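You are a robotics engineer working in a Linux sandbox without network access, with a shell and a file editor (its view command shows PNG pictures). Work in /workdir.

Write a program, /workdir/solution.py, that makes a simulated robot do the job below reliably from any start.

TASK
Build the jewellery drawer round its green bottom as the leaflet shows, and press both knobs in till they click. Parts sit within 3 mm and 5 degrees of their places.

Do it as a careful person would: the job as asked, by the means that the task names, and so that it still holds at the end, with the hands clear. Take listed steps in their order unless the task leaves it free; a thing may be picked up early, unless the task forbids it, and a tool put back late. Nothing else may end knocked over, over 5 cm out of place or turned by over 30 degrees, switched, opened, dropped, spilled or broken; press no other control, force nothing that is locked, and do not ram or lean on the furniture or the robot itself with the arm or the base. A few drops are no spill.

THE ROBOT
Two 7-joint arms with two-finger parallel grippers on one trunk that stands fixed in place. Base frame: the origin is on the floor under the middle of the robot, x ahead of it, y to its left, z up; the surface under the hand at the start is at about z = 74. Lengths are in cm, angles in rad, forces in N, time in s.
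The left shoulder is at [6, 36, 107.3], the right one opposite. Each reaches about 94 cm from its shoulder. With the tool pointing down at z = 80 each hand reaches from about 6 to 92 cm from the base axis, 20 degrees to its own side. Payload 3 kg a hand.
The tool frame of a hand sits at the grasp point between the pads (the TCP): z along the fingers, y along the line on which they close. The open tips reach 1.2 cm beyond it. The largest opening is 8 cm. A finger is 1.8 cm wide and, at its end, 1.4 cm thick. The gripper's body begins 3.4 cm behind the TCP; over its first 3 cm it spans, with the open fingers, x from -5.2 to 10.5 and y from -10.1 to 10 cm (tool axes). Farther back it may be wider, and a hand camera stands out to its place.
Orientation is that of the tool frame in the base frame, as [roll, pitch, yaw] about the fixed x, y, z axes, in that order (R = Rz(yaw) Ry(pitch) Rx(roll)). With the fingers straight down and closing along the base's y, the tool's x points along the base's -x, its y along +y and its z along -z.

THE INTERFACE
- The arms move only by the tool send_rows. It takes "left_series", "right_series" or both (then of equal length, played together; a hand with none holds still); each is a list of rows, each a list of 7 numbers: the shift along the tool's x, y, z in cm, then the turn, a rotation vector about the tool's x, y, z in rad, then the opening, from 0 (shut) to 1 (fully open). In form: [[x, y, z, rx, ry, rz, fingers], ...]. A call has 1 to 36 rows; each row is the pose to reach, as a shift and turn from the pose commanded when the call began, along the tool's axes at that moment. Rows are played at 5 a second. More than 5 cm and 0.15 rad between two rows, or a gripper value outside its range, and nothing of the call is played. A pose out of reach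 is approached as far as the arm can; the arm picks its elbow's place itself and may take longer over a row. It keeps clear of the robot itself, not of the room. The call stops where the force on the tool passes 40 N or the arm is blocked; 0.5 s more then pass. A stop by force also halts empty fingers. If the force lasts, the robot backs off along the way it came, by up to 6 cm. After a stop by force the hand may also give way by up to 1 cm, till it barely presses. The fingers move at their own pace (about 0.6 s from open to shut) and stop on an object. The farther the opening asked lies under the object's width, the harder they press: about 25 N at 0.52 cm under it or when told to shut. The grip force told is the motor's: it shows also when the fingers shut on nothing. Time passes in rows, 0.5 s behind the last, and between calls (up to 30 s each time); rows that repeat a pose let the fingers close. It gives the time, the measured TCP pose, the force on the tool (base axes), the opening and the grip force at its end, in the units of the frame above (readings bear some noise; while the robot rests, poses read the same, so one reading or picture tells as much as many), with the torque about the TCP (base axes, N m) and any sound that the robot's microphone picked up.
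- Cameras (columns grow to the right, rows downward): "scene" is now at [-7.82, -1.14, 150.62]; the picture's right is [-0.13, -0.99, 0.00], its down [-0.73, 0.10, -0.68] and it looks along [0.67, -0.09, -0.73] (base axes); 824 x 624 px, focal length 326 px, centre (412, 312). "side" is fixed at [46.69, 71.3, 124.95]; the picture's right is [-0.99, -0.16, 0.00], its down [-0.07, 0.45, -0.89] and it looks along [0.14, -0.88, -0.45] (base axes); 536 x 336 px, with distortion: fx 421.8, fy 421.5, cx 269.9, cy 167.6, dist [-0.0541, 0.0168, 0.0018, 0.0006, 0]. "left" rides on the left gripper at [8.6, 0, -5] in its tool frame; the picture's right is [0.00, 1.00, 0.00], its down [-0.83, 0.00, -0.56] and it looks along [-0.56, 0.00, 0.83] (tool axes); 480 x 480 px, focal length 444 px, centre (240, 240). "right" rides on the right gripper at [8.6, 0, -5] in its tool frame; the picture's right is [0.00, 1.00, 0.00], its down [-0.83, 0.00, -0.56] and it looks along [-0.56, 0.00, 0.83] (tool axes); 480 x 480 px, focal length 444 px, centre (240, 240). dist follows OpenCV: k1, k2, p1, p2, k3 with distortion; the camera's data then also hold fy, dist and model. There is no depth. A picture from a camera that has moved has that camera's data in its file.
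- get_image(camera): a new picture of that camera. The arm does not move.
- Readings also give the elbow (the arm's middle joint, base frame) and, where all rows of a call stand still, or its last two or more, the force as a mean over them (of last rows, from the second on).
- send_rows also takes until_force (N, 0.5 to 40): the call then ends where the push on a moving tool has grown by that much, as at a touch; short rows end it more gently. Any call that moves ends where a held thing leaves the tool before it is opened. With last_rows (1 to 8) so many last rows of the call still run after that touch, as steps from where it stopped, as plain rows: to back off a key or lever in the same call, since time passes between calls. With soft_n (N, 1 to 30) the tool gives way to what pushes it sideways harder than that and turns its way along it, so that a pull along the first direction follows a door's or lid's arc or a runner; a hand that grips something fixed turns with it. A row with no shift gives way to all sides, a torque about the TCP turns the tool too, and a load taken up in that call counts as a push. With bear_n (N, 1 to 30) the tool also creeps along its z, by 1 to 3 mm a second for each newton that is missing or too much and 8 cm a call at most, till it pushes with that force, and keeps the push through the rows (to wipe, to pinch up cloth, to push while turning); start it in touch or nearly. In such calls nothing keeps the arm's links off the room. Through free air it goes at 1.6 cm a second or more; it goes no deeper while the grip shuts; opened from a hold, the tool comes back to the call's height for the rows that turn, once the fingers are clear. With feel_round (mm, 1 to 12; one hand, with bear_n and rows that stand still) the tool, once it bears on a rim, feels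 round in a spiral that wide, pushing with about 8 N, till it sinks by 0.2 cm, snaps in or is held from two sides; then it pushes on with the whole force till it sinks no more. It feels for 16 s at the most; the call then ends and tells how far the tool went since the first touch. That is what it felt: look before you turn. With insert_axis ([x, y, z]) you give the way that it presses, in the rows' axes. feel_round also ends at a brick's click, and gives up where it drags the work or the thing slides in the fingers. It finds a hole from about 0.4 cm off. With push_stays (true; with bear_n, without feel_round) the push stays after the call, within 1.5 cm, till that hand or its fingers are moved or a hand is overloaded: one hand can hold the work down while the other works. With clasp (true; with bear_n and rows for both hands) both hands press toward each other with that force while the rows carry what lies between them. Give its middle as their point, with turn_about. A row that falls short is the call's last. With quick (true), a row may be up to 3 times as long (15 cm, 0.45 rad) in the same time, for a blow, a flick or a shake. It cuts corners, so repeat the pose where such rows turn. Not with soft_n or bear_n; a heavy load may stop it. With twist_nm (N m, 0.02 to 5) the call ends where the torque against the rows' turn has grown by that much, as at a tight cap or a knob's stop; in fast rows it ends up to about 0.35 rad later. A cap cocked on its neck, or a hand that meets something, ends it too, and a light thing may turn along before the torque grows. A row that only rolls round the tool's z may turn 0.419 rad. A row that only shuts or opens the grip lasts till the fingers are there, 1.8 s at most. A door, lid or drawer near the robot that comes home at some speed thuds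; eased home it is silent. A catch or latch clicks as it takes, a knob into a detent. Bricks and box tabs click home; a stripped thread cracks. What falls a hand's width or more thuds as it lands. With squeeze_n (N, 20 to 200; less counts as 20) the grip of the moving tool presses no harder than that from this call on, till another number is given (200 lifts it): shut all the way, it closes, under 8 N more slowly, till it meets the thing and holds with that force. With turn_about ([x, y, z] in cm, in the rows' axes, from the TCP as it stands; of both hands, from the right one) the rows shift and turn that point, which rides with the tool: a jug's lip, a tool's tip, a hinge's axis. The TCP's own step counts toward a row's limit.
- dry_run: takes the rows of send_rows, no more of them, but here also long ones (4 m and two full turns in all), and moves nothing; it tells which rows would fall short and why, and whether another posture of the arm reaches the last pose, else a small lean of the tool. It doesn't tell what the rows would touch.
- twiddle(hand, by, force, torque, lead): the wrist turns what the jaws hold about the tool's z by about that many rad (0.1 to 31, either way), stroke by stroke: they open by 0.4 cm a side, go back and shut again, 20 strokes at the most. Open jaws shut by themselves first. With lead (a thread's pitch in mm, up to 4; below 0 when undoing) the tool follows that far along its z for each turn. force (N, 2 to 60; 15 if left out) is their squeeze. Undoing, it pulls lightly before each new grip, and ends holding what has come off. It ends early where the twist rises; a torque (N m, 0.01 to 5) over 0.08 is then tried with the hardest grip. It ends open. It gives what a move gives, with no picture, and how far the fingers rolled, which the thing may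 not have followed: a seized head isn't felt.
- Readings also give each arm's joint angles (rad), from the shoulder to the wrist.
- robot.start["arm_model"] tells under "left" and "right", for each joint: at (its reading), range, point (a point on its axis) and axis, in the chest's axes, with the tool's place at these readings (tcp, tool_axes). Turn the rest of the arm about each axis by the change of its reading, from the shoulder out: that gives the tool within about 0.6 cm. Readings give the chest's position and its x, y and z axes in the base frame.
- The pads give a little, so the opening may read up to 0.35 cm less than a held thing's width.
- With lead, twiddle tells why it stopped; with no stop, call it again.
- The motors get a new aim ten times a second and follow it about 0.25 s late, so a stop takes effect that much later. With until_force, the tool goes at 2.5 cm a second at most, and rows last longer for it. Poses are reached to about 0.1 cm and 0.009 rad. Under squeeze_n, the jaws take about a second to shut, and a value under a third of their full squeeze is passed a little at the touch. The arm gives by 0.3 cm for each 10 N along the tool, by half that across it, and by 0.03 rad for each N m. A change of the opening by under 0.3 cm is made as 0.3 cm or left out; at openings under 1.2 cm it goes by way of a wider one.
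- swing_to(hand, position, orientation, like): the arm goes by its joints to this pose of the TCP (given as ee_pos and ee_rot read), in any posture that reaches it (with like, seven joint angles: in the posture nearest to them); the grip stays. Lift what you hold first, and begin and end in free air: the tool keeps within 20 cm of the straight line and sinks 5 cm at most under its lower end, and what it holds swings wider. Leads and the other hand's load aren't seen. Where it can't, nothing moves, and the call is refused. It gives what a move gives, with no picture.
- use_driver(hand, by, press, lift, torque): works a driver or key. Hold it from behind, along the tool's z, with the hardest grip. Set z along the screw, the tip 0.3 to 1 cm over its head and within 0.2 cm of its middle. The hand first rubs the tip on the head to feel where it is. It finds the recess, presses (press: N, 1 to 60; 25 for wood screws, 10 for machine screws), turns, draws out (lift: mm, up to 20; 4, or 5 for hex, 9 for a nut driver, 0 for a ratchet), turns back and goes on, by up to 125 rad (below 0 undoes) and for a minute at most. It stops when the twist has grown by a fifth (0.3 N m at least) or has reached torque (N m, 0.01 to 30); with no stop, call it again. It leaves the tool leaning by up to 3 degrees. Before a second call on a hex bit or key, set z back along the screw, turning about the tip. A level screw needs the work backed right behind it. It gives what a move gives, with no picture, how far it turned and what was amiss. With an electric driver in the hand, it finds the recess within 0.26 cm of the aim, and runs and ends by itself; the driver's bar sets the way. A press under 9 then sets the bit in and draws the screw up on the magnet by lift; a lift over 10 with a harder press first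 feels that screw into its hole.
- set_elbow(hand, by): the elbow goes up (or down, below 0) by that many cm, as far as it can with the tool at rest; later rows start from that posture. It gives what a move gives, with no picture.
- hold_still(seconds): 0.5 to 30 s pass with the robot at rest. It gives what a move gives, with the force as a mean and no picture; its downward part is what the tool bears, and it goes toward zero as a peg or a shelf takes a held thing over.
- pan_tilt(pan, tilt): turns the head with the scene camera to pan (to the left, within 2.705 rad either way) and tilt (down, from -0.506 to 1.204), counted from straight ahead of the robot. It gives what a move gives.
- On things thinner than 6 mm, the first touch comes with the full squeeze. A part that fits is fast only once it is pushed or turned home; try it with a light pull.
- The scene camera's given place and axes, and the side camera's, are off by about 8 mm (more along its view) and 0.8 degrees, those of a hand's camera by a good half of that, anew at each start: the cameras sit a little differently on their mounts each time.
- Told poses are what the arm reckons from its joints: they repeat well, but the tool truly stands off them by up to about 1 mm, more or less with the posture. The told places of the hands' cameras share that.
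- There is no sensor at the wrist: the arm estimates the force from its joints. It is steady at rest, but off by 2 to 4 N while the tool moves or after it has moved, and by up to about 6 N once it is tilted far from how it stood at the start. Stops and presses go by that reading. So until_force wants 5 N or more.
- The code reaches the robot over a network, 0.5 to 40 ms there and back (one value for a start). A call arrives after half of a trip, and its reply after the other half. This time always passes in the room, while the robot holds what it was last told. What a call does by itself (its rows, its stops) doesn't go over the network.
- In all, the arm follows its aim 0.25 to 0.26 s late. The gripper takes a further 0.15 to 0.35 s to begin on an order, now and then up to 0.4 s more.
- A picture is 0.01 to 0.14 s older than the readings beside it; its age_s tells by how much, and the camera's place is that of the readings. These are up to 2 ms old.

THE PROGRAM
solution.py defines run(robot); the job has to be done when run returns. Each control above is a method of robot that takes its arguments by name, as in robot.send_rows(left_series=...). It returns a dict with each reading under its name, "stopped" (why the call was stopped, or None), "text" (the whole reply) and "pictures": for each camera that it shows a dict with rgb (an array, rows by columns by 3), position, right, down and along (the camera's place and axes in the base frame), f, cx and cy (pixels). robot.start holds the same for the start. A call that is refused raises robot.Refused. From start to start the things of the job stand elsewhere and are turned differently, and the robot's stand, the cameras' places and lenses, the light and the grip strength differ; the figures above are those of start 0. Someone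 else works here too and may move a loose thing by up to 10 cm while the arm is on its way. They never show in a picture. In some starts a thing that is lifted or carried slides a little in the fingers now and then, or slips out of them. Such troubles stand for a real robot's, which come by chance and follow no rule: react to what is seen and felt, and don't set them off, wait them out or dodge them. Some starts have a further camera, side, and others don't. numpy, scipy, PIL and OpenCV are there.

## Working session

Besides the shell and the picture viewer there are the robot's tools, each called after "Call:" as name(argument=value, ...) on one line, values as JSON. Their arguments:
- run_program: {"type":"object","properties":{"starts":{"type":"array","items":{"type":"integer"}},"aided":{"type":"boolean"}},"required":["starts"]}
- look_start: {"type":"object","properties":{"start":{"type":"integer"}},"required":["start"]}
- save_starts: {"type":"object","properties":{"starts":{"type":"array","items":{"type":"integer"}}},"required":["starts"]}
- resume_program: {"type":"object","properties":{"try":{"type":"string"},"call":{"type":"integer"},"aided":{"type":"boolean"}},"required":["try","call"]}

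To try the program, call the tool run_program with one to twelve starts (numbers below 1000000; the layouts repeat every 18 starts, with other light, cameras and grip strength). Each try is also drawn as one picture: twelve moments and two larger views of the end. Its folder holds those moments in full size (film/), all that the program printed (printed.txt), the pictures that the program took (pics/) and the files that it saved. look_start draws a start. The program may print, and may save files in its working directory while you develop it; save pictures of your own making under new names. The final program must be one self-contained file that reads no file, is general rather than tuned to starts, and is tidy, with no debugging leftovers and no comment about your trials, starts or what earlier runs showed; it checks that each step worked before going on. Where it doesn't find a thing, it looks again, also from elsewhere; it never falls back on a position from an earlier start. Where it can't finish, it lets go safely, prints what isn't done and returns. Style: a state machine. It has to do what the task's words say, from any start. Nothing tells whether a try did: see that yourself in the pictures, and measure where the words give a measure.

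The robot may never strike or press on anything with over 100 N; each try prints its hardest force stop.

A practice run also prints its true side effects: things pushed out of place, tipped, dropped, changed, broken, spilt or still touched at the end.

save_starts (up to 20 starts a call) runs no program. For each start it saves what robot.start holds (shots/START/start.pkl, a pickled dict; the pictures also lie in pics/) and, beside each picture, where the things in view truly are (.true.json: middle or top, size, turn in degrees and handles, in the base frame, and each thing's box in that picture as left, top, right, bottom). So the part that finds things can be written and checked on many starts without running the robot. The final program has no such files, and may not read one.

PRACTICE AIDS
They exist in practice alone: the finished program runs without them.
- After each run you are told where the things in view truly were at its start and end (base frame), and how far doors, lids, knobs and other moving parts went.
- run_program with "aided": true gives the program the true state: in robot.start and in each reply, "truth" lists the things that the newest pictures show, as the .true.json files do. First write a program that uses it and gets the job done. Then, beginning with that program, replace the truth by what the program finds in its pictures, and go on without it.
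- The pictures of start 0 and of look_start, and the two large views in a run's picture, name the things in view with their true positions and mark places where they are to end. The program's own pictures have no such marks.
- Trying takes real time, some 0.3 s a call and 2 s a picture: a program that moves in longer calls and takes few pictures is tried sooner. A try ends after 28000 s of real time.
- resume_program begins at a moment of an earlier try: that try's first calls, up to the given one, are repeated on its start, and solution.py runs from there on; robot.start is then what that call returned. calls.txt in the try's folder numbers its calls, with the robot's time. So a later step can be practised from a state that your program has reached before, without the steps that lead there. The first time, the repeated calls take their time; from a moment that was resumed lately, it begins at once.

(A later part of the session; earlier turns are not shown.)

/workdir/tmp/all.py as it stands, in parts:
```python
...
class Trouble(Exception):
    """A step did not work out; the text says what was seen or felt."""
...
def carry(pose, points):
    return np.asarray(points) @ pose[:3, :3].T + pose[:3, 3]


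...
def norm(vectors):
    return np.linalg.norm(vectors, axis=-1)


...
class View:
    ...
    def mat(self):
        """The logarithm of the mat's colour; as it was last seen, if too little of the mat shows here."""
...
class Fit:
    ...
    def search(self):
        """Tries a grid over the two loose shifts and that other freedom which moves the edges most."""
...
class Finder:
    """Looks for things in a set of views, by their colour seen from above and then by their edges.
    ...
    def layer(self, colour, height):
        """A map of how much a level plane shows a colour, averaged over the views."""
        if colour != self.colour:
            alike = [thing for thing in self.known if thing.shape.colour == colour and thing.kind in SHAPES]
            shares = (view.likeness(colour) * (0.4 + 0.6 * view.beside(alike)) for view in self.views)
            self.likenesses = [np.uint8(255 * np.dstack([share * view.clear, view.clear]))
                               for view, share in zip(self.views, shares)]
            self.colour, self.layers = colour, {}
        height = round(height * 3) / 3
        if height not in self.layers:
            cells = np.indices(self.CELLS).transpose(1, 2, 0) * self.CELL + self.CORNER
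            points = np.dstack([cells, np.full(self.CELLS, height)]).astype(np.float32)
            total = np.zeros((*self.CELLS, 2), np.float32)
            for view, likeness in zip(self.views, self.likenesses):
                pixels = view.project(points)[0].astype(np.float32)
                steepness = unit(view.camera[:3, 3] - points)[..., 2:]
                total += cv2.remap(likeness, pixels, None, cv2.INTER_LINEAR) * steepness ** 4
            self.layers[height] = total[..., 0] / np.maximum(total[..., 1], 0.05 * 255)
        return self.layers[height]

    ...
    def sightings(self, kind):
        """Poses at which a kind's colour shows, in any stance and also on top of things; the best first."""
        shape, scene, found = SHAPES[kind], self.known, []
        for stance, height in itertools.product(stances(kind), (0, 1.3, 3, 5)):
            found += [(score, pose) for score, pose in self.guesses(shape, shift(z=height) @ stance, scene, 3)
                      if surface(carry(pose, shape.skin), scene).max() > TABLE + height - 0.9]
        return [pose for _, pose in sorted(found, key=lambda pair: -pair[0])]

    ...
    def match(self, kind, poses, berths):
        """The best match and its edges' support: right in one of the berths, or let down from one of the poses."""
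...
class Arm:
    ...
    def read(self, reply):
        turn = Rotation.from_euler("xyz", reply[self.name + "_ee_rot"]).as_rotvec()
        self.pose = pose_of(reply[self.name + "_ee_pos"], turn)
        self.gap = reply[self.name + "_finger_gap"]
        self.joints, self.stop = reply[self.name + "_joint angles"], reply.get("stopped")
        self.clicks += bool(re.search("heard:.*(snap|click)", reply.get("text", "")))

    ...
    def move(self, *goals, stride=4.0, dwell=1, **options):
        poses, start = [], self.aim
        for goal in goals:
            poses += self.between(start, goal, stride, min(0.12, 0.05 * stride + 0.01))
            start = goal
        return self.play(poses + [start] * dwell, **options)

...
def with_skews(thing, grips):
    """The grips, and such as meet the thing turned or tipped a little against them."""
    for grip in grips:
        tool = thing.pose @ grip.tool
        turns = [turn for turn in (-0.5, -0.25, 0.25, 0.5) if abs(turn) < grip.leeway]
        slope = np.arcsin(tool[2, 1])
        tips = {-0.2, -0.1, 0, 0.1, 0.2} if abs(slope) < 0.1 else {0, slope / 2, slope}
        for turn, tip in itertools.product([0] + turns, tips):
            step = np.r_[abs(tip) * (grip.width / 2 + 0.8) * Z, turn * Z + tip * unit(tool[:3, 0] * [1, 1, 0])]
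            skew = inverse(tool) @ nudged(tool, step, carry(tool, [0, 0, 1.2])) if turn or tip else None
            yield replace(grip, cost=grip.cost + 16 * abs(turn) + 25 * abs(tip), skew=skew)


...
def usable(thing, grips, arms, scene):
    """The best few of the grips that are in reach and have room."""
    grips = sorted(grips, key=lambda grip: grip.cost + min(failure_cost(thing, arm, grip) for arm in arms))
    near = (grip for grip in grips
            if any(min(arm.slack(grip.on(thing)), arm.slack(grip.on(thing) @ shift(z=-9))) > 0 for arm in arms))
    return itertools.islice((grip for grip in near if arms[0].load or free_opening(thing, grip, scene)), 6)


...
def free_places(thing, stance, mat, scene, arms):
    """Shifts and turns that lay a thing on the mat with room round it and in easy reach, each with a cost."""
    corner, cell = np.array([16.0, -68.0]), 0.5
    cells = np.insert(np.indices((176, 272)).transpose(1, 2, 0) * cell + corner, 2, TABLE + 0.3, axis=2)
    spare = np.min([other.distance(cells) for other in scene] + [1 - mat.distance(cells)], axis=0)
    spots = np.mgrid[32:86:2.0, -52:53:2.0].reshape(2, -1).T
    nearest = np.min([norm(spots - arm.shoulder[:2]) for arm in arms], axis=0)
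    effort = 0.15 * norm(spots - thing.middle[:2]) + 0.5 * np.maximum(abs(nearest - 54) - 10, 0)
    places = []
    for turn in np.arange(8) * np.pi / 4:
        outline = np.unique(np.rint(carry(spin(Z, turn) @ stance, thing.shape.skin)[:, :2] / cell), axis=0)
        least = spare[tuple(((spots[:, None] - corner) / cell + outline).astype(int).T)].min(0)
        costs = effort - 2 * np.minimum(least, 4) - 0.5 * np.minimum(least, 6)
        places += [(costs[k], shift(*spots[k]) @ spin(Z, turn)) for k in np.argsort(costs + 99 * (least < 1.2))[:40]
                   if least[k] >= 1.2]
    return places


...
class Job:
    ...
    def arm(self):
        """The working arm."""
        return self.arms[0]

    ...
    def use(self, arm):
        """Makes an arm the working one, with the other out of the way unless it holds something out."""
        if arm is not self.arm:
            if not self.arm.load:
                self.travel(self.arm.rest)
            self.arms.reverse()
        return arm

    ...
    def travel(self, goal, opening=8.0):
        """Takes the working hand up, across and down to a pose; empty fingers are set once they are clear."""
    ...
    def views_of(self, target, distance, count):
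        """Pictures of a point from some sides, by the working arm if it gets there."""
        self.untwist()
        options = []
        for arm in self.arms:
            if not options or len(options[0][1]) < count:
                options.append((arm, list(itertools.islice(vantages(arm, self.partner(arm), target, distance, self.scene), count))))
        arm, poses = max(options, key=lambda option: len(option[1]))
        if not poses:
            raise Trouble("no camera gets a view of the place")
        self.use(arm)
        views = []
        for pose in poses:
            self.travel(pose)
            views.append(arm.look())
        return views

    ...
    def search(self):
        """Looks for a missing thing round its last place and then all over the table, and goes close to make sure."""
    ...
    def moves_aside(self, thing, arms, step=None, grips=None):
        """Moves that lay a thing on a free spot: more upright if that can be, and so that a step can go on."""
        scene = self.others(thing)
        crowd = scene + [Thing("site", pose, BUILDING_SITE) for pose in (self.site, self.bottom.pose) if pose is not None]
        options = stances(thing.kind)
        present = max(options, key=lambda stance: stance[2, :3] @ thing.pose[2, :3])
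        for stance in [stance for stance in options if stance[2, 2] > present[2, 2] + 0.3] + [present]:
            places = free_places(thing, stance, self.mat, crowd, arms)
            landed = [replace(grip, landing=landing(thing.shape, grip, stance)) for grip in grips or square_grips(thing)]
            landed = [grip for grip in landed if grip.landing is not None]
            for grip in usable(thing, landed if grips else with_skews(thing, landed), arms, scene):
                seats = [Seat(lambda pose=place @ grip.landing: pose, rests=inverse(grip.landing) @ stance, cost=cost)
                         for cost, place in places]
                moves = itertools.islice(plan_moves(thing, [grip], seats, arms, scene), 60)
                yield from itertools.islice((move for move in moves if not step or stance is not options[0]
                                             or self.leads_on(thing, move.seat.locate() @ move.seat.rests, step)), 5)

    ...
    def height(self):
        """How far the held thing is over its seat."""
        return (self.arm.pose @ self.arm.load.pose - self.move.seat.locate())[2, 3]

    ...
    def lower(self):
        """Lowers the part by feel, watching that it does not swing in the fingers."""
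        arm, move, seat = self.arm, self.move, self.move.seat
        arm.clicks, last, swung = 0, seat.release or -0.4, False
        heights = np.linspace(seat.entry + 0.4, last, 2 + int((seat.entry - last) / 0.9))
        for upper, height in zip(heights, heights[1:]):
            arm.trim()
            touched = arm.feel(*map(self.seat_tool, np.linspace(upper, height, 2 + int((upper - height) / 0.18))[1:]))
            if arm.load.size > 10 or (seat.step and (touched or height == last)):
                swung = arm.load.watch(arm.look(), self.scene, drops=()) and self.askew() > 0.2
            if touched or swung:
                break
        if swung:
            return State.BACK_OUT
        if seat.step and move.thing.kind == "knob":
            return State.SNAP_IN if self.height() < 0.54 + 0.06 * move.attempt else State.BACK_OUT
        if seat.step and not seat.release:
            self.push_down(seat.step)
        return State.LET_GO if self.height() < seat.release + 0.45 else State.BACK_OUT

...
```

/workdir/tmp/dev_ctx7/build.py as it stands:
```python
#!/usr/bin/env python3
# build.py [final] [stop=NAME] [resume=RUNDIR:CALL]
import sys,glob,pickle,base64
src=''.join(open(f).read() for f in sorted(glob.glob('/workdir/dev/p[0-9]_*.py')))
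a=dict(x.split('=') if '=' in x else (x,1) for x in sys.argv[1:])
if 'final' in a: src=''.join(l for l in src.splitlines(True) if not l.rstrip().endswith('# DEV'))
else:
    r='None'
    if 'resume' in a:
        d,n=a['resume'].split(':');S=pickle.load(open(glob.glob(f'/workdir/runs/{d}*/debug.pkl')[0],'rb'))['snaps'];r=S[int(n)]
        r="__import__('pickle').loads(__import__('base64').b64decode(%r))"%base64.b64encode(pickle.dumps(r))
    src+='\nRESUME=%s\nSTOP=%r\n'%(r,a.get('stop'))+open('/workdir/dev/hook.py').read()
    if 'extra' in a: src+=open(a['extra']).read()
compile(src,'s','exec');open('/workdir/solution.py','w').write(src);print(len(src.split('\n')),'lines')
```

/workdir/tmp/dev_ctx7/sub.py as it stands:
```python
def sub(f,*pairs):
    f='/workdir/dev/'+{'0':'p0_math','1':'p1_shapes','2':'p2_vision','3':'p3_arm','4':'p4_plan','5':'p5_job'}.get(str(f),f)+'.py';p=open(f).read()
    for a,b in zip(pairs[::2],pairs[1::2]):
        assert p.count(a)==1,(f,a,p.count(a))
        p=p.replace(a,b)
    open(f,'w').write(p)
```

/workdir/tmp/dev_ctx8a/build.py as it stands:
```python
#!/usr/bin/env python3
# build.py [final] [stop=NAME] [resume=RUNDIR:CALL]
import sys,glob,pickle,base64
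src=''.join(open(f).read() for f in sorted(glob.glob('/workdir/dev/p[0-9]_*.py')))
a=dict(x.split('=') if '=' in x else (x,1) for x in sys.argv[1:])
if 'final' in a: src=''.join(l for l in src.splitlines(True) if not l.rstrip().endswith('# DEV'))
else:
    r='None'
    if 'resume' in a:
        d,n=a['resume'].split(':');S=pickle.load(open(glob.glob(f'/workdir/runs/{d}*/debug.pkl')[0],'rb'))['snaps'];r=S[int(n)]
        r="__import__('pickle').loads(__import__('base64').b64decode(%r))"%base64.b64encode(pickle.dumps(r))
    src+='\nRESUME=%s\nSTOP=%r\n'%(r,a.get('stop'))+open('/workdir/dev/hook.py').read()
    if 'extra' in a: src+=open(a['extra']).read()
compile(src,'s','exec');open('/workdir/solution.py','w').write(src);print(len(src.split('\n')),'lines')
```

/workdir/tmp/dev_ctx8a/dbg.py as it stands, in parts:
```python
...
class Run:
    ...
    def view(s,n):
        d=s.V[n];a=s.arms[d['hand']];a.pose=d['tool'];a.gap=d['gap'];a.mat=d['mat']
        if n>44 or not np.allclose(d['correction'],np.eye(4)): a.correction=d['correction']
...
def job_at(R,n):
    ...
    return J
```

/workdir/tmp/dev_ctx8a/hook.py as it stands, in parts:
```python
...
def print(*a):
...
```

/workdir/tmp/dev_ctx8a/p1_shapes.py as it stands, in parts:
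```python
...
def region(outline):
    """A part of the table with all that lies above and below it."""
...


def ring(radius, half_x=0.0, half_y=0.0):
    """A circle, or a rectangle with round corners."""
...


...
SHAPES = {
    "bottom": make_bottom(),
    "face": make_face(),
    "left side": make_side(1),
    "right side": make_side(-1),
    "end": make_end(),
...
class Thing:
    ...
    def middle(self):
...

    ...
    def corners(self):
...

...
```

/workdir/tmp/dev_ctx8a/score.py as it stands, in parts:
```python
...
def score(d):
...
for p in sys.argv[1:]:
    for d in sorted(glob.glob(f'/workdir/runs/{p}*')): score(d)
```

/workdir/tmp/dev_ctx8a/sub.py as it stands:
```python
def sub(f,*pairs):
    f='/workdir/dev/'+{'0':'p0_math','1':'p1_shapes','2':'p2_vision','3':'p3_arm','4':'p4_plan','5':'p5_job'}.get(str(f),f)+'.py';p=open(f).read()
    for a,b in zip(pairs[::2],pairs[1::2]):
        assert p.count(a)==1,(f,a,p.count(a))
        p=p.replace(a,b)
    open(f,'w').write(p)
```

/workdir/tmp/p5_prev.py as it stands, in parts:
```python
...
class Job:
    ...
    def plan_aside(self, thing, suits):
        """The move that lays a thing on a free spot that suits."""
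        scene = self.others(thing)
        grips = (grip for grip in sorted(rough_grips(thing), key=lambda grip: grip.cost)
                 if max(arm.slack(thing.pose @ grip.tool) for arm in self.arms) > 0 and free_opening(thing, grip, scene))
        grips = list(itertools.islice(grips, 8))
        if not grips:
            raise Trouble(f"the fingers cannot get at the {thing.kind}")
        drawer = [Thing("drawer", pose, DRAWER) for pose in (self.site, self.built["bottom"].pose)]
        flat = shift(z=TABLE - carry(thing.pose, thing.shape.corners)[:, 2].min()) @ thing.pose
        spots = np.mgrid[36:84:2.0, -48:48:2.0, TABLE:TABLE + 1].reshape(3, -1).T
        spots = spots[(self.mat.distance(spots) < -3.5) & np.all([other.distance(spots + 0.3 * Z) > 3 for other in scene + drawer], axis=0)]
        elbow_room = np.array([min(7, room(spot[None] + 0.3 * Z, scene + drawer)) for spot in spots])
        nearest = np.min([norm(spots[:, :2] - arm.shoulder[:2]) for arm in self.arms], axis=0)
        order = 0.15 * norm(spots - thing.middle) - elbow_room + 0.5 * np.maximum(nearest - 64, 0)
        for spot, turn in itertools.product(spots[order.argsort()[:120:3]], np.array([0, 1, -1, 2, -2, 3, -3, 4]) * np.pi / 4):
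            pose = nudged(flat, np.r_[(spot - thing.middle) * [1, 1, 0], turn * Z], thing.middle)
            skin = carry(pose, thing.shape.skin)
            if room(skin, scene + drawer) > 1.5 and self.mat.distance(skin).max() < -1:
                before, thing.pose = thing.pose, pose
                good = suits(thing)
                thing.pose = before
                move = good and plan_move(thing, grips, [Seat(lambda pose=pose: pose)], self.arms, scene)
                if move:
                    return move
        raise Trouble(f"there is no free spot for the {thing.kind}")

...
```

View /workdir/tmp/a.png

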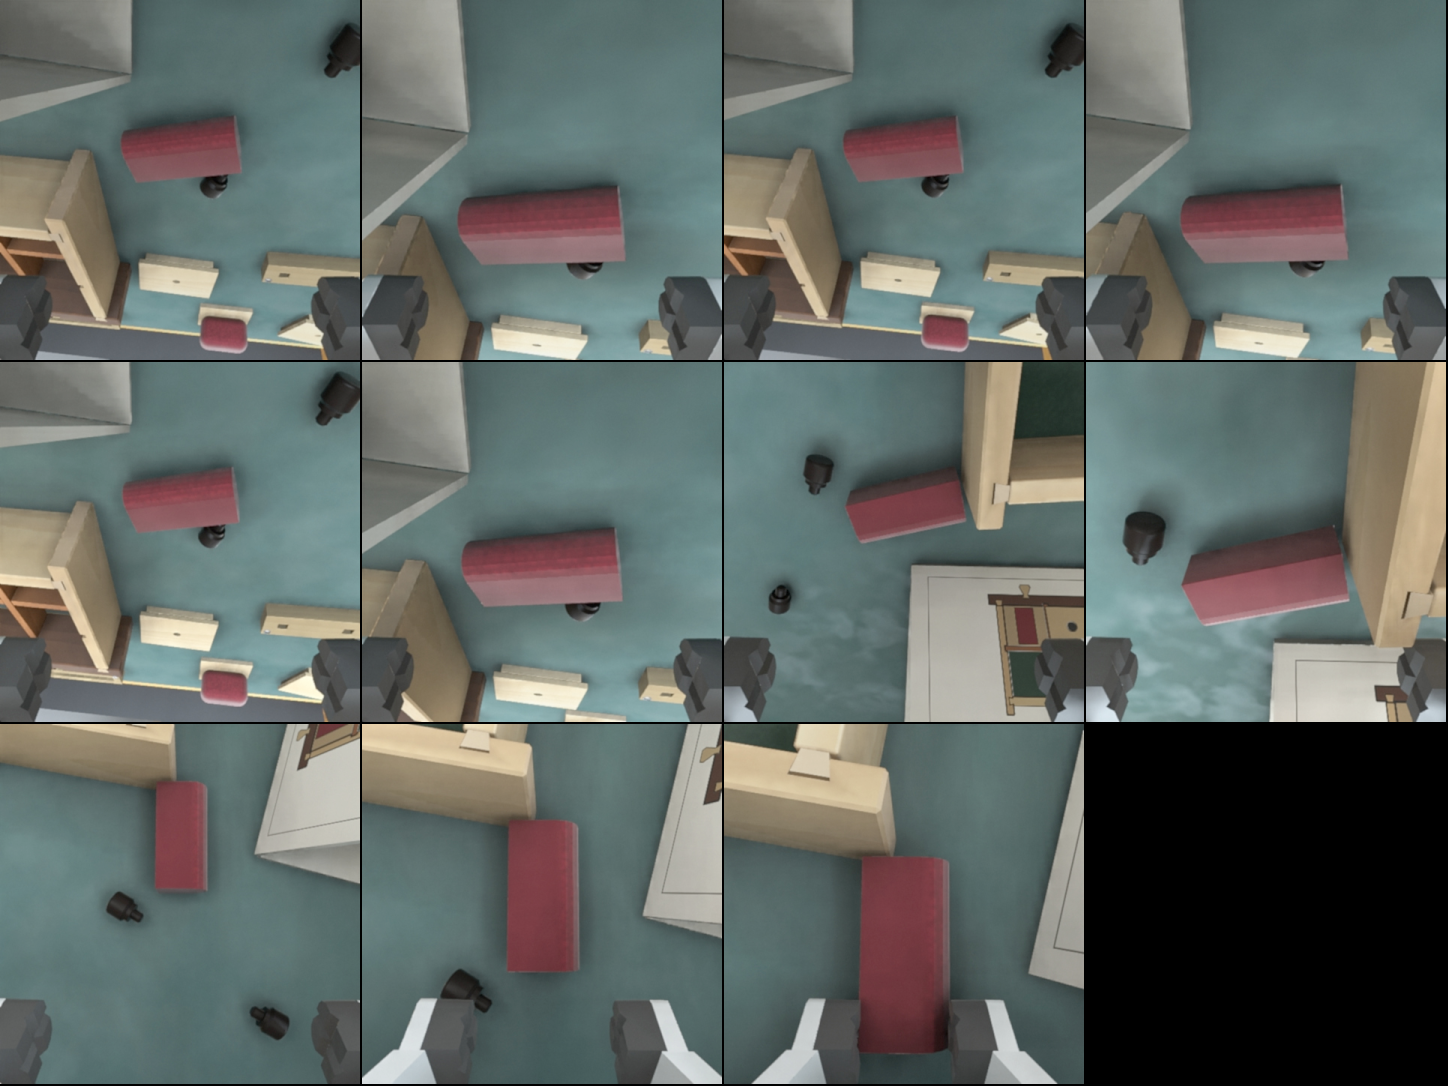

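```bash
cd /workdir && cat > tmp/k2.py <<'EOF'
import glob,re
for d in sorted(glob.glob('/workdir/runs/0[12]*')):
    try: L=[l for l in open(d+'/log.txt') if not l.startswith('  fit')]
    except: continue
    for i,l in enumerate(L):
        if l.startswith('== pick') and 'skew' in l:
            j=i+1
            while not L[j].startswith('=='): j+=1
            g=[re.search(r'gap\S+',x)[0] for x in L[i:j] if 'squee' in x]
            print(d[-11:],l[8:].strip(),g,L[j].split()[1])
EOF
python3 tmp/k2.py; export OMP_NUM_THREADS=1; python3 - <<'EOF'
import re
s=open('/workdir/tmp/s1.py').read()
s=s.replace("    R=Run(","    if not glob.glob(d+'/debug.pkl'): continue\n    R=Run(")
open('/workdir/tmp/s1.py','w').write(s)
for f in ('score','stats'):
    s=open(f'/workdir/dev/{f}.py').read()
    s=s.replace("for d in sorted(glob.glob(f'/workdir/runs/{p}*')): score(d)","for d in sorted(glob.glob(f'/workdir/runs/{p}*/debug.pkl')): score(d[:-10])")
    open(f'/workdir/dev/{f}.py','w').write(s)
EOF
python3 tmp/s1.py 025
```

```text
/017_start0 #692 ('pillow', 'right', None, 'lean 0.70', 'width 4.9 open 7.3', 'skew') ['gap5.42'] plan
/017_start0 #718 ('pillow', 'right', None, 'lean 0.70', 'width 4.9 open 7.3', 'skew') ['gap4.93'] set_down
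018_start43 #517 ('roll', 'right', None, 'lean 0.10', 'width 5.7 open 8.0', 'skew') ['gap7.32'] plan
018_start43 #606 ('roll', 'right', None, 'lean 0.10', 'width 5.7 open 8.0', 'skew') ['gap7.36'] plan
018_start44 #615 ('knob', 'right', None, 'lean 0.25', 'width 1.3 open 3.7', 'skew') ['gap1.25'] set_down
018_start45 #468 ('knob', 'left', None, 'lean 0.50', 'width 1.3 open 3.7', 'skew') ['gap1.25'] set_down
021_start38 #667 ('knob', 'right', None, 'lean 0.10', 'width 1.3 open 2.7', 'skew') ['gap1.26'] set_down
021_start48 #71 ('knob', 'right', None, 'lean 0.10', 'width 1.3 open 2.7', 'skew') ['gap1.25'] set_down
023_start51 #542 ('roll', 'right', None, 'lean 0.54', 'width 1.8 open 4.2', 'skew') ['gap1.85'] set_down
023_start54 #514 ('pillow', 'right', None, 'lean 0.70', 'width 4.9 open 7.3', 'skew') ['gap5.41'] plan
023_start54 #541 ('pillow', 'right', None, 'lean 0.82', 'width 4.9 open 7.3', 'skew') ['gap4.93'] set_down
023_start62 #708 ('knob', 'right', None, 'lean 0.12', 'width 1.9 open 3.3', 'skew') ['gap1.88'] set_down
025_start63 #66 ('knob', 'right', None, 'lean 0.50', 'width 1.3 open 3.7', 'skew') ['gap1.25'] set_down
025_start65 #497 ('short divider', 'left', None, 'lean 0.20', 'width 0.6 open 2.0', 'skew') ['gap0.55'] set_down
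025_start65 #878 ('knob', 'right', None, 'lean 0.51', 'width 0.6 open 3.0', 'skew') ['gap0.48'] set_down
025_start66 #86 ('knob', 'right', None, 'lean 0.10', 'width 1.3 open 3.7', 'skew') ['gap1.28'] set_down
025_start68 #446 ('roll', 'right', None, 'lean 0.28', 'width 5.7 open 7.1', 'skew') ['gap6.01'] plan
025_start68 #556 ('roll', 'right', None, 'lean 0.28', 'width 5.7 open 7.1', 'skew') ['gap5.99'] plan
025_start68 #592 ('roll', 'right', None, 'lean 0.28', 'width 5.7 open 8.0', 'skew') ['gap0.00'] plan
025_start68 #674 ('roll', 'right', None, 'lean 0.00', 'width 5.7 open 8.0', 'skew') ['gap5.98'] plan
025_start68 #1157 ('pull', 'right', None, 'lean 0.32', 'width 0.8 open 2.2', 'skew') ['gap0.70'] set_down
6 long divider   11 frame-bottom [0.04 0.04] [0.05 0.04] bottom moved [0. 0.] [0. 0.]
7 left divider   11 frame-bottom [0.01 0.03] [0.04 0.04] bottom moved [0.02 0.06] [0.04 0.05]
8 right divider  11 frame-bottom [-0.01  0.06] [0.04 0.04] bottom moved [0.03 0.03] [0.04 0.05]
9 back roll      11 frame-bottom [-0.03  0.07] [0.03 0.04] bottom moved [-0.01 -0.  ] [0.03 0.  ]
10 middle roll    11 frame-bottom [-0.03  0.08] [0.04 0.04] bottom moved [-0.01  0.01] [0.03 0.03]
11 front roll     11 frame-bottom [0.   0.06] [0.05 0.04] bottom moved [-0.06  0.01] [0.05 0.03]
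12 pillow         11 frame-bottom [0.03 0.02] [0.05 0.03] bottom moved [ 0.12 -0.  ] [0.08 0.03]
13 front cover    11 frame-bottom [0.01 0.01] [0.05 0.03] bottom moved [ 0.01 -0.  ] [0.03 0.  ]
14 back cover     11 frame-bottom [0.01 0.02] [0.06 0.05] bottom moved [0. 0.] [0. 0.]
15 front knob     11 frame-bottom [-0.01  0.03] [0.05 0.06] bottom moved [-0.01  0.01] [0.03 0.05]
16 back knob      10 frame-bottom [-0.05  0.05] [0.04 0.07] bottom moved [-0.01  0.01] [0.07 0.03]
17 left pull      10 frame-bottom [-0.04  0.04] [0.04 0.03] bottom moved [-0.    0.01] [0.   0.05]
18 right pull     10 frame-bottom [-0.04  0.06] [0.04 0.04] bottom moved [-0.    0.01] [0.   0.03]
```

```bash
cd /workdir && export OMP_NUM_THREADS=1 OPENBLAS_NUM_THREADS=1 && cat > tmp/e.py <<'EOF'
import sys; sys.path.insert(0,'/workdir/dev')
from sub import sub
sub(4,'''    """The grips, and such as meet the thing turned or tipped a little against them."""''',
'''    """The grips, and such as meet the thing turned or tipped a little against them; wide ones tend to jam."""''',
'''            yield replace(grip, cost=grip.cost + 16 * abs(turn) + 25 * abs(tip), skew=skew)''',
'''            yield replace(grip, cost=grip.cost + (16 * abs(turn) + 25 * abs(tip)) * max(grip.width - 2, 1), skew=skew)''')
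sub(5,'''self.height() < 0.54 + 0.06 * move.attempt''','''self.height() < 0.36 + 0.04 * move.attempt''',
'''            for grip in usable(thing, landed if grips else with_skews(thing, landed), arms, scene):
''','''            if not grips:
                landed = [grip for grip in with_skews(thing, landed) if grip.square or grip.width < 3 or stance is present]
            for grip in usable(thing, landed, arms, scene):
''',
'''        """Pictures of a point from some sides, by the working arm if it gets there."""''',
'''        """Pictures of a point from some sides, by the working arm if it gets there; none if it is out of reach."""''',
'''        if not poses:
            raise Trouble("no camera gets a view of the place")
        self.use(arm)
        views = []
        for pose in poses:
            self.travel(pose)
''','''        views = []
        for pose in poses:
            self.use(arm)
            self.travel(pose)
''',
'''            places = []
            for pose in Finder(views, area, scene).sightings(thing.kind) + [last]:
                place = carry(pose, thing.shape.middle)
                if len(places) < 3 and all(norm(place - earlier) > 5 for earlier in places):
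''','''            places = []
            for pose in Finder(views, area, scene).sightings(thing.kind) + [last]:
                place = carry(pose, thing.shape.middle)
                near = any(norm((place - arm.shoulder)[:2]) < 92 for arm in self.arms)
                if near and len(places) < 3 and all(norm(place - earlier) > 5 for earlier in places):
''')
EOF
python3 tmp/e.py; cat > tmp/q.py <<'EOF'
exec(open('/workdir/dev/dbg.py').read())
R=Run('025_start67');J=job_at(R,745)
for ns in ([750,752,754],[n for n in R.V if 786<n<827]):
    thing=J.missing[0];area = region([*J.mat.corners[:, :2], *(thing.middle[:2] + ring(11))])
    F=Finder([R.view(n) for n in ns],area,J.scene)
    print([carry(p,thing.shape.middle).round(0) for p in F.sightings('knob')])
print(Finder([],area,J.scene).sightings('knob'),Finder([],area,J.scene).match('knob',[thing.pose],[thing.home]))
EOF
python3 tmp/q.py; sed -n 1,400p dev/p1_shapes.py | grep -n "leaflet" 
```

```text
[array([ 34., -20.,  75.]), array([57., -9., 75.]), array([56., -9., 76.]), array([56., -8., 75.]), array([ 34., -20.,  75.]), array([ 56., -10.,  76.]), array([ 33., -21.,  75.]), array([ 32., -18.,  75.])]
[array([102.,   7.,  76.]), array([103.,   7.,  75.]), array([102.,  15.,  75.]), array([104.,   7.,  75.]), array([102.,   8.,  76.]), array([102.,   7.,  76.]), array([102.,  15.,  75.]), array([102.,   8.,  76.]), array([104.,   8.,  75.]), array([102.,  20.,  75.])]
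[] (Thing(kind='knob', pose=array([[  0.017,   0.742,  -0.67 ,  46.35 ],
       [  0.019,  -0.67 ,  -0.742, -24.976],
       [ -1.   ,   0.   ,  -0.025,  74.686],
       [  0.   ,   0.   ,   0.   ,   1.   ]]), shape=<__main__.Shape object at 0x7fc675573200>, steady=True, failures=[]), 0.05)
221:def make_leaflet():
284:    "leaflet": make_leaflet(),
```

```bash
cd /workdir && export OMP_NUM_THREADS=1 OPENBLAS_NUM_THREADS=1 && cat > tmp/e.py <<'EOF'
import sys; sys.path.insert(0,'/workdir/dev')
from sub import sub
sub(2,'''            alike = [thing for thing in self.known if thing.shape.colour == colour and thing.kind in SHAPES]
''','''            alike = [thing for thing in self.known
                     if thing.kind == "leaflet" or (thing.shape.colour == colour and thing.kind in SHAPES)]
''')
EOF
python3 tmp/e.py; python3 tmp/q.py | cut -c1-400; python3 dev/build.py; sed -n 1,401p dev/p1_shapes.py
```

```text
[array([ 34., -20.,  75.]), array([57., -9., 75.]), array([56., -9., 76.]), array([56., -8., 75.]), array([ 34., -20.,  75.]), array([ 56., -10.,  76.]), array([ 33., -21.,  75.]), array([ 32., -18.,  75.])]
[array([102.,  20.,  75.]), array([32., 11., 75.]), array([102.,  19.,  75.]), array([33., 11., 75.]), array([102.,  20.,  75.]), array([ 34., -17.,  75.])]
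[] (Thing(kind='knob', pose=array([[  0.017,   0.742,  -0.67 ,  46.35 ],
       [  0.019,  -0.67 ,  -0.742, -24.976],
       [ -1.   ,   0.   ,  -0.025,  74.686],
       [  0.   ,   0.   ,   0.   ,   1.   ]]), shape=<__main__.Shape object at 0x7facbb113200>, steady=True, failures=[]), 0.05)
2548 lines
# ----------------------------------------------------------------------------------------- shapes

COLOURS = {  # ranges of redness, blueness and brightness, of surfaces that face upward
    "mat": ((-0.06, 0.06), (-0.03, 0.04), (-0.8, 0.5)),
    "green": ((-0.2, 0.05), (-0.22, -0.11), (-0.8, 0.05)),
    "wood": ((0.2, 0.43), (-0.27, -0.08), (0.54, 1.2)),
    "tan": ((0.35, 0.44), (-0.3, -0.23), (0.25, 0.55)),
    "brown": ((0.48, 0.62), (-0.25, -0.12), (-0.35, 0.2)),
    "orange": ((0.56, 0.71), (-0.44, -0.3), (-0.05, 0.42)),
    "red": ((0.6, 1.3), (0.0, 0.18), (-0.7, 0.35)),
    "white": ((0.18, 0.36), (-0.1, 0.04), (0.0, 1.1)),
    "black": ((0.1, 0.5), (-0.18, 0.15), (-3.0, -0.75)),
}
TINTS = {  # the same, of surfaces in any light
    "green": ((-0.2, 0.1), (-0.25, -0.05), (-4, 2)),
    "wood": ((0.15, 0.52), (-0.33, -0.07), (-4, 2)),
    "tan": ((0.3, 0.52), (-0.36, -0.12), (-4, 2)),
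    "brown": ((0.45, 0.7), (-0.34, -0.07), (-4, 0.6)),
    "orange": ((0.57, 0.8), (-0.52, -0.18), (-4, 2)),
    "red": ((0.4, 1.3), (-0.02, 0.2), (-4, 2)),
    "white": ((-1, 1), (-1, 1), (-4, 2)),
    "black": ((0.05, 0.5), (-0.25, 0.1), (-4, -0.4)),
}


class Hull:
    """A convex solid."""

    def __init__(self, corners):
        self.corners = np.array(corners, float)
        planes = ConvexHull(self.corners).equations
        planes = planes[np.unique(planes.round(4) + 0.0, axis=0, return_index=True)[1]]
        self.normals, self.limits = planes[:, :3], -planes[:, 3]

    def distance(self, points):
        """How far points lie outside (roughly so off the edges); below zero they are inside."""
        return (points @ self.normals.T - self.limits).max(-1)

    def span(self, points, ways, grow=0.0):
        """Where the lines points + t * ways enter and leave the solid."""
        rate = ways @ self.normals.T
        rate = np.where(np.abs(rate) < 1e-9, 1e-9, rate)
        meet = (self.limits + grow - points @ self.normals.T) / rate
        return np.where(rate < 0, meet, -np.inf).max(-1), np.where(rate > 0, meet, np.inf).min(-1)

    def moved(self, pose):
        return Hull(carry(pose, self.corners))


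def box(x, y, z):
    """A block; each extent is a (low, high) pair or a half width."""
    return Hull(list(itertools.product(*[e if np.ndim(e) else (-e, e) for e in (x, y, z)])))


def loft(*sections):
    """The solid through level outlines, each given as (points, height)."""
    return Hull([(x, y, height) for outline, height in sections for x, y in outline])


def region(outline):
    """A part of the table with all that lies above and below it."""
    return loft((outline, 0), (outline, 2 * TABLE))


def ring(radius, half_x=0.0, half_y=0.0):
    """A circle, or a rectangle with round corners."""
    angles = (np.arange(16) + 0.5) * np.pi / 8
    return [(radius * np.cos(a) + half_x * np.sign(np.cos(a)),
             radius * np.sin(a) + half_y * np.sign(np.sin(a))) for a in angles]


def turned(*profile):
    """A round solid through (diameter, height) pairs."""
    return loft(*[(ring(0.505 * diameter), height) for diameter, height in profile])


def dovetail(neck, wide, depth, low=0.8, high=5.0):
    """A tapered dovetail with its neck at y = 0, widening toward +y."""
    def outline(less):
        return [(s * (w - less) / 2, y) for s in (-1, 1)
                for w, y in ((neck - (wide - neck) * 0.04 / depth, -0.04), (wide, depth))]
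    return loft((outline(0.22), low), (outline(0.0), high))


def facing(hull, x, y, angle):
    return hull.moved(shift(x, y) @ spin(Z, angle))


class Shape:
    """Convex solids less convex cuts; painted names the solids that have the colour, if not all."""

    def __init__(self, solids, cuts=(), colour="wood", bevel=0.0, painted=None):
        self.solids, self.cuts, self.colour, self.bevel = list(solids), list(cuts), colour, bevel
        self.painted = painted or self.solids
        self.corners = np.vstack([solid.corners for solid in self.solids])
        self.low, self.high = self.corners.min(0), self.corners.max(0)
        self.middle, self.size = (self.low + self.high) / 2, self.high - self.low
        self.bounds = box(*zip(self.low, self.high))

    def distance(self, points):
        return np.min([solid.distance(points) for solid in self.solids], axis=0)

    def contains(self, points):
        inside = self.distance(points) < 0
        for cut in self.cuts:
            inside &= cut.distance(points) > 0
        return inside

    def hides(self, points, eye):
        """Which of the points cannot be seen from the eye through this shape."""
        ways = unit(eye - points)
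        enter, leave = self.bounds.span(points, ways)
        near = np.flatnonzero((leave > enter) & (leave > 0) & (enter < norm(eye - points)))
        hidden = np.zeros(len(points), bool)
        if len(near):
            hollows = [cut.span(points[near], ways[near], 0.01) for cut in self.cuts]
            for solid in self.solids:
                enter, leave = solid.span(points[near], ways[near], -0.005)
                enter = np.maximum(enter, 0.0)
                struck = leave - enter > 0.03
                for start, end in hollows:
                    struck &= (start > enter) | (end < leave)
                hidden[near] |= struck
        return hidden

    def skin(self):
        """Points spread over the bounding block."""
        return wire([self.bounds], 0.7)

    def filling(self):
        """Points spread through the inside."""
        points = np.random.default_rng(0).uniform(self.low, self.high, (400, 3))
        return points[self.contains(points)]

    def centroid(self):
        points = np.random.default_rng(0).uniform(self.low, self.high, (20000, 3))
        return points[self.contains(points)].mean(0)

    def edges(self):
        """Rows of [point, tangent, normals of its two faces, their widths lost to a bevel]."""
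        faces = [(normal, limit, hull) for hull in self.solids + self.cuts
                 for normal, limit in zip(hull.normals, hull.limits)]
        quarters = np.array([(-1, -1), (-1, 1), (1, -1), (1, 1)])
        spacing = np.clip(self.size.max() / 30, 0.12, 0.35)
        rows = []
        for (first, limit1, hull1), (second, limit2, hull2) in itertools.combinations(faces, 2):
            if abs(first @ second) > 0.998:
                continue
            tangent = unit(np.cross(first, second))
            dual = np.linalg.inv([first, second, tangent])
            origin = dual @ [limit1, limit2, 0]
            starts, ends = zip(*[hull.span(origin, tangent, 1e-4) for hull in (hull1, hull2)])
            length = min(ends) - max(starts)
            if length < 0.1:
                continue
            count = int(max(np.ceil(length / spacing), min(4, length / 0.09)))
            points = origin + np.outer(max(starts) + length * (np.arange(count) + 0.5) / count, tangent)
            filled = self.contains(points[:, None] + 0.008 * unit(quarters @ dual.T[:2]))
            for point, fill in zip(points, filled):
                if fill.sum() in (1, 3):
                    ridge = fill.sum() == 1
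                    signs = -quarters[fill.argmax()] if ridge else quarters[fill.argmin()]
                    normals = [signs[0] * first, signs[1] * second]
                    bevel = self.bevel * (hull1 is hull2 is self.solids[0])
                    rows.append([point, tangent, *normals, *np.multiply(normals, bevel)])
        return np.array(rows)

    def tints(self):
        """For each edge, the lowest and highest hues that the surface beside it may have."""
        painted = np.min([solid.distance(self.edges[:, 0]) for solid in self.painted], axis=0) < 0.01
        return np.where(painted[:, None], np.ravel(TINTS[self.colour], "F"), np.ravel(TINTS["wood"], "F"))


def make_face():
    cuts = [box(9.7, (0.4, 1), (-1, 0.55))]
    for side in (-1, 1):
        cuts += [facing(dovetail(0.66, 0.98, 0.72, high=5.02), 9.8 * side, 0.8, np.pi),
                 facing(dovetail(0.64, 0.88, 0.52, high=5.02), 5.8 * side, -0.8, 0)]
        cuts += [facing(cut, 3.2 * side, 0.8, np.pi) for cut in GROOVE]
    return Shape([box(11.3, 0.8, (0, 5))], cuts, "brown", 0.08)


def make_side(inward):
    turn = inward * np.pi / 2
    cuts = [box((0.1 * inward, inward), (-7.0, 5.62), (-1, 0.55)),
            facing(dovetail(0.64, 0.88, 0.52, high=5.02), 0.5 * inward, 5.7, turn)]
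    cuts += [facing(cut, 0.5 * inward, -0.7, turn) for cut in GROOVE]
    tail = facing(dovetail(0.6, 0.96, 0.75), 0, -6.55, np.pi)
    return Shape([box(0.5, (-6.55, 7.3), (0, 5)), tail], cuts, "wood", 0.06)


def make_end():
    cuts = [box(9.3, (-1, -0.1), (-1, 0.55))]
    cuts += [facing(cut, u, -0.5, 0) for u in (-3.2, 3.2) for cut in GROOVE]
    tails = [facing(dovetail(0.6, 0.86, 0.55), 9.25 * side, 0, -side * np.pi / 2) for side in (-1, 1)]
    return Shape([box(9.25, 0.5, (0, 5))] + tails, cuts, "wood", 0.06)


def make_roll():
    arch = [(0.9 * np.cos(a), 1.8 + 0.9 * np.sin(a)) for a in np.linspace(0, np.pi, 9)]
    section = arch + [(-0.9, 0), (0.9, 0)]
    return Shape([Hull([(x, y, z) for x in (-2.85, 2.85) for y, z in section])], colour="red")


def make_pillow():
    rounded = [(ring(0.7 * np.cos(a), 0.6, 1.75), 2.95 + 0.7 * np.sin(a)) for a in (0, 0.45, 0.9, 1.35)]
    cushion = loft((ring(0.7, 0.6, 1.75), 0.3), *rounded)
    return Shape([cushion, box(2.85, 2.75, (0, 0.4))], colour="red", painted=[cushion])


def make_bottom():
    felt = box(9.25, 5.85, (0.4, 0.52))
    return Shape([felt, box(9.65, 6.25, (0, 0.5))], colour="green", painted=[felt])


def make_leaflet():
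    def prism(*section):
        return Hull([(x, y, z) for x in (-21.2, 21.2) for y, z in section])
    return Shape([prism((0, 0), (15.2, 26.4), (26, 0))], colour="white",
                 painted=[prism((0, 0), (4, 7), (4, 0))])


def make_pull():
    outline = [(side * x, y) for side in (-1, 1) for x, y in ((0.6, -1), (0.8, -0.6), (0.3, 0.5))]
    tail = facing(dovetail(0.6, 0.84, 0.5, low=0, high=4.2), 0, 0.5, 0)
    return Shape([loft((outline, 0), (outline, 4.2)), tail])


def make_fingers(gap, tip=0.65):
    """The fingers in the tool frame, two solids each; tip is half the width of their ends."""
    def section(side, half, thick, depth):
        return [(x, side * (gap / 2 + y)) for x in (-half, half) for y in (0, thick)], depth
    return [loft(*[section(side, *size) for size in sizes]) for side in (-1, 1)
            for sizes in ([(tip, 1.4, 1.15), (0.9, 1.4, 0.85), (0.9, 1.4, -0.6)],
                          [(0.9, 1.4, -0.55), (1.05, 2.5, -2.2), (1.05, 2.6, -3.4)])]


def wire(solids, spacing):
    """Points along all lines between the corners of each solid."""
    lines = [np.linspace(a, b, 2 + int(norm(b - a) / spacing))
             for solid in solids for a, b in itertools.combinations(solid.corners, 2)]
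    points = np.vstack(lines)
    return points[np.unique(np.rint(points * 2 / spacing), axis=0, return_index=True)[1]]


PALM = [Hull([(s * x, y, -h) for s in (-1, 1) for x, h in ((1.85, 3.4), (2.3, 4.5), (2.3, 10.5))
              for y in (-10.2, 10.2)]),
        Hull([(x, y, -h) for x, h in ((9.4, 4.9), (10.6, 6.5), (7, 4.9), (2, 6), (2, 9), (9, 8.5))
              for y in (-1.4, 1.4)]),
        box((-5.2, -2), 1.6, (-8, -4.5))]
WRIST = [box(4.5, 4.5, (-14, -10)), box(6, 6, (-28, -14))]


@functools.lru_cache(maxsize=None)
def hand_points(gap):
    """Points all over the hand in the tool frame, and the room that each of them needs."""
    groups = [wire(make_fingers(gap, 0.9), 0.35), wire(PALM, 0.9), wire(WRIST, 2.5)]
    return np.vstack(groups), np.repeat([0.08, 0.35, 1.0], [len(group) for group in groups])


GROOVE = [box(0.34, (-0.1, 0.33), (0.3, 5.1))]
SHAPES = {
    "bottom": make_bottom(),
    "face": make_face(),
    "left side": make_side(1),
    "right side": make_side(-1),
    "end": make_end(),
    "long divider": Shape([box(9.6, 0.3, (0, 2.5))],
                          [box((u - 0.34, u + 0.34), 1, (1.25, 3)) for u in (-3.2, 3.2)], "orange", 0.05),
    "short divider": Shape([box(0.3, 6.2, (0, 2.5))], [box(1, 0.34, (-1, 1.25))], "orange", 0.05),
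    "roll": make_roll(),
    "pillow": make_pillow(),
    "cover": Shape([box(3.3, 2.75, (0.6, 1.0)), box(2.825, 2.725, (0, 0.7))], [turned((0.65, -1), (0.65, 2))]),
    "knob": Shape([turned((1.05, 0.76), (1.3, 0.98), (1.3, 1.87)), turned((1.05, 0.6), (1.05, 0.78)),
                   turned((0.35, 0), (0.55, 0.1), (0.55, 0.62))], colour="black"),
    "pull": make_pull(),
    "stand": Shape([box(4, 1.5, (0, 1.15))],
                   [box((x - 0.37, x + 0.37), 0.37, (0.3, 2)) for x in (-2.5, 2.5)], "tan"),
    "leaflet": make_leaflet(),
}
LIKE_TURNED = {"bottom": 2, "long divider": 2, "short divider": 2, "roll": 2, "pillow": 2, "cover": 2, "knob": 8}
GYRATION = 6.2  # the mean radius at which the bottom rubs on the mat
HOLES = [shift(x, 0, 0.55) for x in (-2.5, 2.5)]  # where a knob sits in the stand
STANDING, RACKED = shift(z=TABLE), shift(z=TABLE + 0.3)
LYING = shift(z=TABLE + 0.65) @ spin(Y, np.pi / 2 + 0.025) @ shift(z=-1.425)


@dataclass(eq=False)
class Thing:
    """A steady thing rests flat at a known height; failures are the (arm, grip) pairs that did not work."""
    kind: str
    pose: np.ndarray
    shape: Shape = None
    steady: bool = True
    failures: list = field(default_factory=list)

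    def __post_init__(self):
        self.shape, self.home = self.shape or SHAPES[self.kind], self.pose

    @property
    def middle(self):
        return carry(self.pose, self.shape.middle)

    @property
    def upright(self):
        return self.pose[2, 2] > 0.95

    @property
    def skin(self):
        return carry(self.pose, self.shape.skin)

    @property
    def corners(self):
        return carry(self.pose, self.shape.corners)

    def distance(self, points):
        return self.shape.distance(carry(inverse(self.pose), points))

    def overlap(self, other):
        """The share of this thing that lies inside another."""
        return np.mean(other.distance(carry(self.pose, self.shape.filling)) < 0)


def room(points, scene, margins=0.0):
    """The least distance from points to the things of a scene, less each point's margin."""
    least = 4.0
    margins = np.broadcast_to(margins, len(points))
    for thing in scene:
        local = carry(inverse(thing.pose), points)
        near = (abs(local - thing.shape.middle) - thing.shape.size / 2).max(1) - margins < least
        if near.any():
            least = min(least, (thing.shape.distance(local[near]) - margins[near]).min())
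    return least


def surface(points, scene):
    """The height of the table or of what stands on it, under each of the points."""
    heights = np.full(len(points), TABLE)
    for thing in scene:
        local = carry(inverse(thing.pose), points * [1, 1, 0])
        for solid in thing.shape.solids:
            enter, leave = solid.span(local, thing.pose[2, :3])
            heights = np.where(leave > enter, np.maximum(heights, leave), heights)
    return heights


def hand_room(tool, gap, scene):
    """How much room the hand has to spare at a pose; below zero it would touch something."""
    points, margins = hand_points(round(min(gap, 8), 1))
    points = carry(tool, points)
    return min(room(points, scene, margins), (points[:, 2] - margins).min() + 0.1 - TABLE)


def on_table(shape, pose):
    """The pose lowered till the shape meets the table, with its centroid over the origin."""
    x, y, _ = carry(pose, shape.centroid)
    return shift(-x, -y, TABLE - carry(pose, shape.corners)[:, 2].min()) @ pose


def tipping(shape, stance, way=None):
    """How far a shape on the table can be tilted, toward one side or toward any, and still fall back."""
    corners = carry(stance, shape.corners) - carry(stance, shape.centroid)
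    rim = ConvexHull(corners[corners[:, 2] < corners[:, 2].min() + 0.04, :2], qhull_options="QJ").equations
    share = 1 if way is None else np.maximum(rim[:, :2] @ way[:2], 1e-6)
    return np.arctan2((-rim[:, 2] / share).min(), -corners[:, 2].min())


@functools.lru_cache(maxsize=None)
def stances(kind):
    """The ways in which a kind of thing can come to rest on the table, the most upright first."""
    shape = SHAPES[kind]
    if kind in ("knob", "bottom"):
        return [LYING, on_table(shape, DOWN)] if kind == "knob" else [STANDING]
    found = [on_table(shape, STANDING)]
    for normal in sorted(Hull(shape.corners).normals, key=lambda normal: normal[2]):
        axis = np.cross(normal, -Z)
        stance = on_table(shape, spin(unit(axis) if norm(axis) > 1e-3 else X, np.arccos(np.clip(-normal[2], -1, 1))))
        alike = [stance[2, :3] * [sign, sign, 1] for sign in (1, -1)[:LIKE_TURNED.get(kind, 1)]]
        top_heavy = normal[2] > 0.9 and shape.size[2] > shape.size.min()
        if (tipping(shape, stance) > 0.11 and not top_heavy
                and max(up @ other[2, :3] for up in alike for other in found) < 0.99):
            found.append(stance)
    return found


def settled(shape, pose, scene):
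    """The pose that a shape takes when it is let down on the table and on what stands there."""
    points = wire(shape.solids, 0.6)
    for _ in range(2):
        centre = carry(pose, shape.centroid)
        levers = carry(pose, points) - centre
        above = centre[2] + levers[:, 2] - surface(centre + levers - 0.3 * unit(levers), scene)
        rise, slope_x, slope_y = linprog([1, 0, 0], -np.c_[np.ones(len(levers)), levers[:, :2]], above,
                                         bounds=[(None, None), (-0.5, 0.5), (-0.5, 0.5)]).x
        pose = nudged(pose, np.r_[0, 0, rise, np.arctan([slope_y, -slope_x]), 0], centre)
    return pose
```

```bash
cd /workdir && awk 'length>120 && !/# DEV/ {print FILENAME":"FNR": "$0}' dev/p[0-5]*.py; cat dev/build.py; sed -n 1,50p dev/p0_math.py
```

```text
dev/p2_vision.py:250:         return Fit([thing], views, freedom((along, reach, min(0.09, 0.9 * reach)), (1e-5, 1e-5, turn), axes), scene).ground()
dev/p2_vision.py:463:         fits.append(refit(Thing(kind, start, steady=steady), views, scene, 0.2 if steady else 0.3, shape.size.max() / 40))
dev/p4_plan.py:439:             options.append((0.2 * swing + 8 * abs(lean) + 3 * norm(point - points[0]) + (arm is not arms[0]), arm, tool))
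dev/p5_job.py:66:         return [thing for thing in things if thing not in self.missing] + [arm.hand() for arm in self.arms[1:] if arm.load]
dev/p5_job.py:136:                 options.append((arm, list(itertools.islice(vantages(arm, self.partner(arm), target, distance, self.scene), count))))
dev/p5_job.py:348:                 yield from itertools.islice(plan_moves(thing, knob_grips(leans), self.stand_seats(askew), arms, scene), 8)
dev/p5_job.py:353:         return [Seat(lambda pose=hole @ spin(Z, turn) @ askew: stand.pose @ pose, [stand], 0.7, 0.28, rests=inverse(askew))
dev/p5_job.py:383:         crowd = scene + [Thing("site", pose, BUILDING_SITE) for pose in (self.site, self.bottom.pose) if pose is not None]
dev/p5_job.py:388:             landed = [replace(grip, landing=landing(thing.shape, grip, stance)) for grip in grips or square_grips(thing)]
dev/p5_job.py:391:                 landed = [grip for grip in with_skews(thing, landed) if grip.square or grip.width < 3 or stance is present]
#!/usr/bin/env python3
# build.py [final] [stop=NAME] [resume=RUNDIR:CALL]
import sys,glob,pickle,base64
src=''.join(open(f).read() for f in sorted(glob.glob('/workdir/dev/p[0-9]_*.py')))
a=dict(x.split('=') if '=' in x else (x,1) for x in sys.argv[1:])
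if 'final' in a: src=''.join(l for l in src.splitlines(True) if not l.rstrip().endswith('# DEV'))
else:
    r='None'
    if 'resume' in a:
        d,n=a['resume'].split(':');S=pickle.load(open(glob.glob(f'/workdir/runs/{d}*/debug.pkl')[0],'rb'))['snaps'];r=S[int(n)]
        r="__import__('pickle').loads(__import__('base64').b64decode(%r))"%base64.b64encode(pickle.dumps(r))
    src+='\nRESUME=%s\nSTOP=%r\n'%(r,a.get('stop'))+open('/workdir/dev/hook.py').read()
    if 'extra' in a: src+=open(a['extra']).read()
compile(src,'s','exec');open('/workdir/solution.py','w').write(src);print(len(src.split('\n')),'lines')
"""Builds the jewellery drawer round its green bottom, in the order of the leaflet.

Every part has a solid model. The hand cameras are calibrated on a first survey, the models are
found in the survey by colour and then fitted to the edges in close pictures: on the table, in
the fingers and in the drawer. A state machine fetches, fits and checks one part after another.

Lengths are in cm, angles in rad, forces in N; poses are 4 x 4 matrices.
"""
import collections
import copy
import enum
import functools
import itertools
import re
from dataclasses import dataclass, field, replace

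import cv2
import numpy as np
from scipy import ndimage
from scipy.linalg import eigvalsh
from scipy.optimize import least_squares, linprog
from scipy.spatial import ConvexHull, cKDTree
from scipy.spatial.transform import Rotation

TABLE = 74.0
X, Y, Z = np.eye(3)


class Trouble(Exception):
    """A step did not work out; the text says what was seen or felt."""


class Lost(Trouble):
    """A thing is no longer where it is taken to be."""

    def __init__(self, thing, what):
        super().__init__(f"the {thing.kind} {what}")
        self.thing = thing


# ------------------------------------------------------------------------------------------ poses

def pose_of(position=(0, 0, 0), turn=(0, 0, 0)):
    pose = np.eye(4)
    pose[:3, :3] = Rotation.from_rotvec(turn).as_matrix()
    pose[:3, 3] = position
    return pose


def shift(x=0.0, y=0.0, z=0.0):
```

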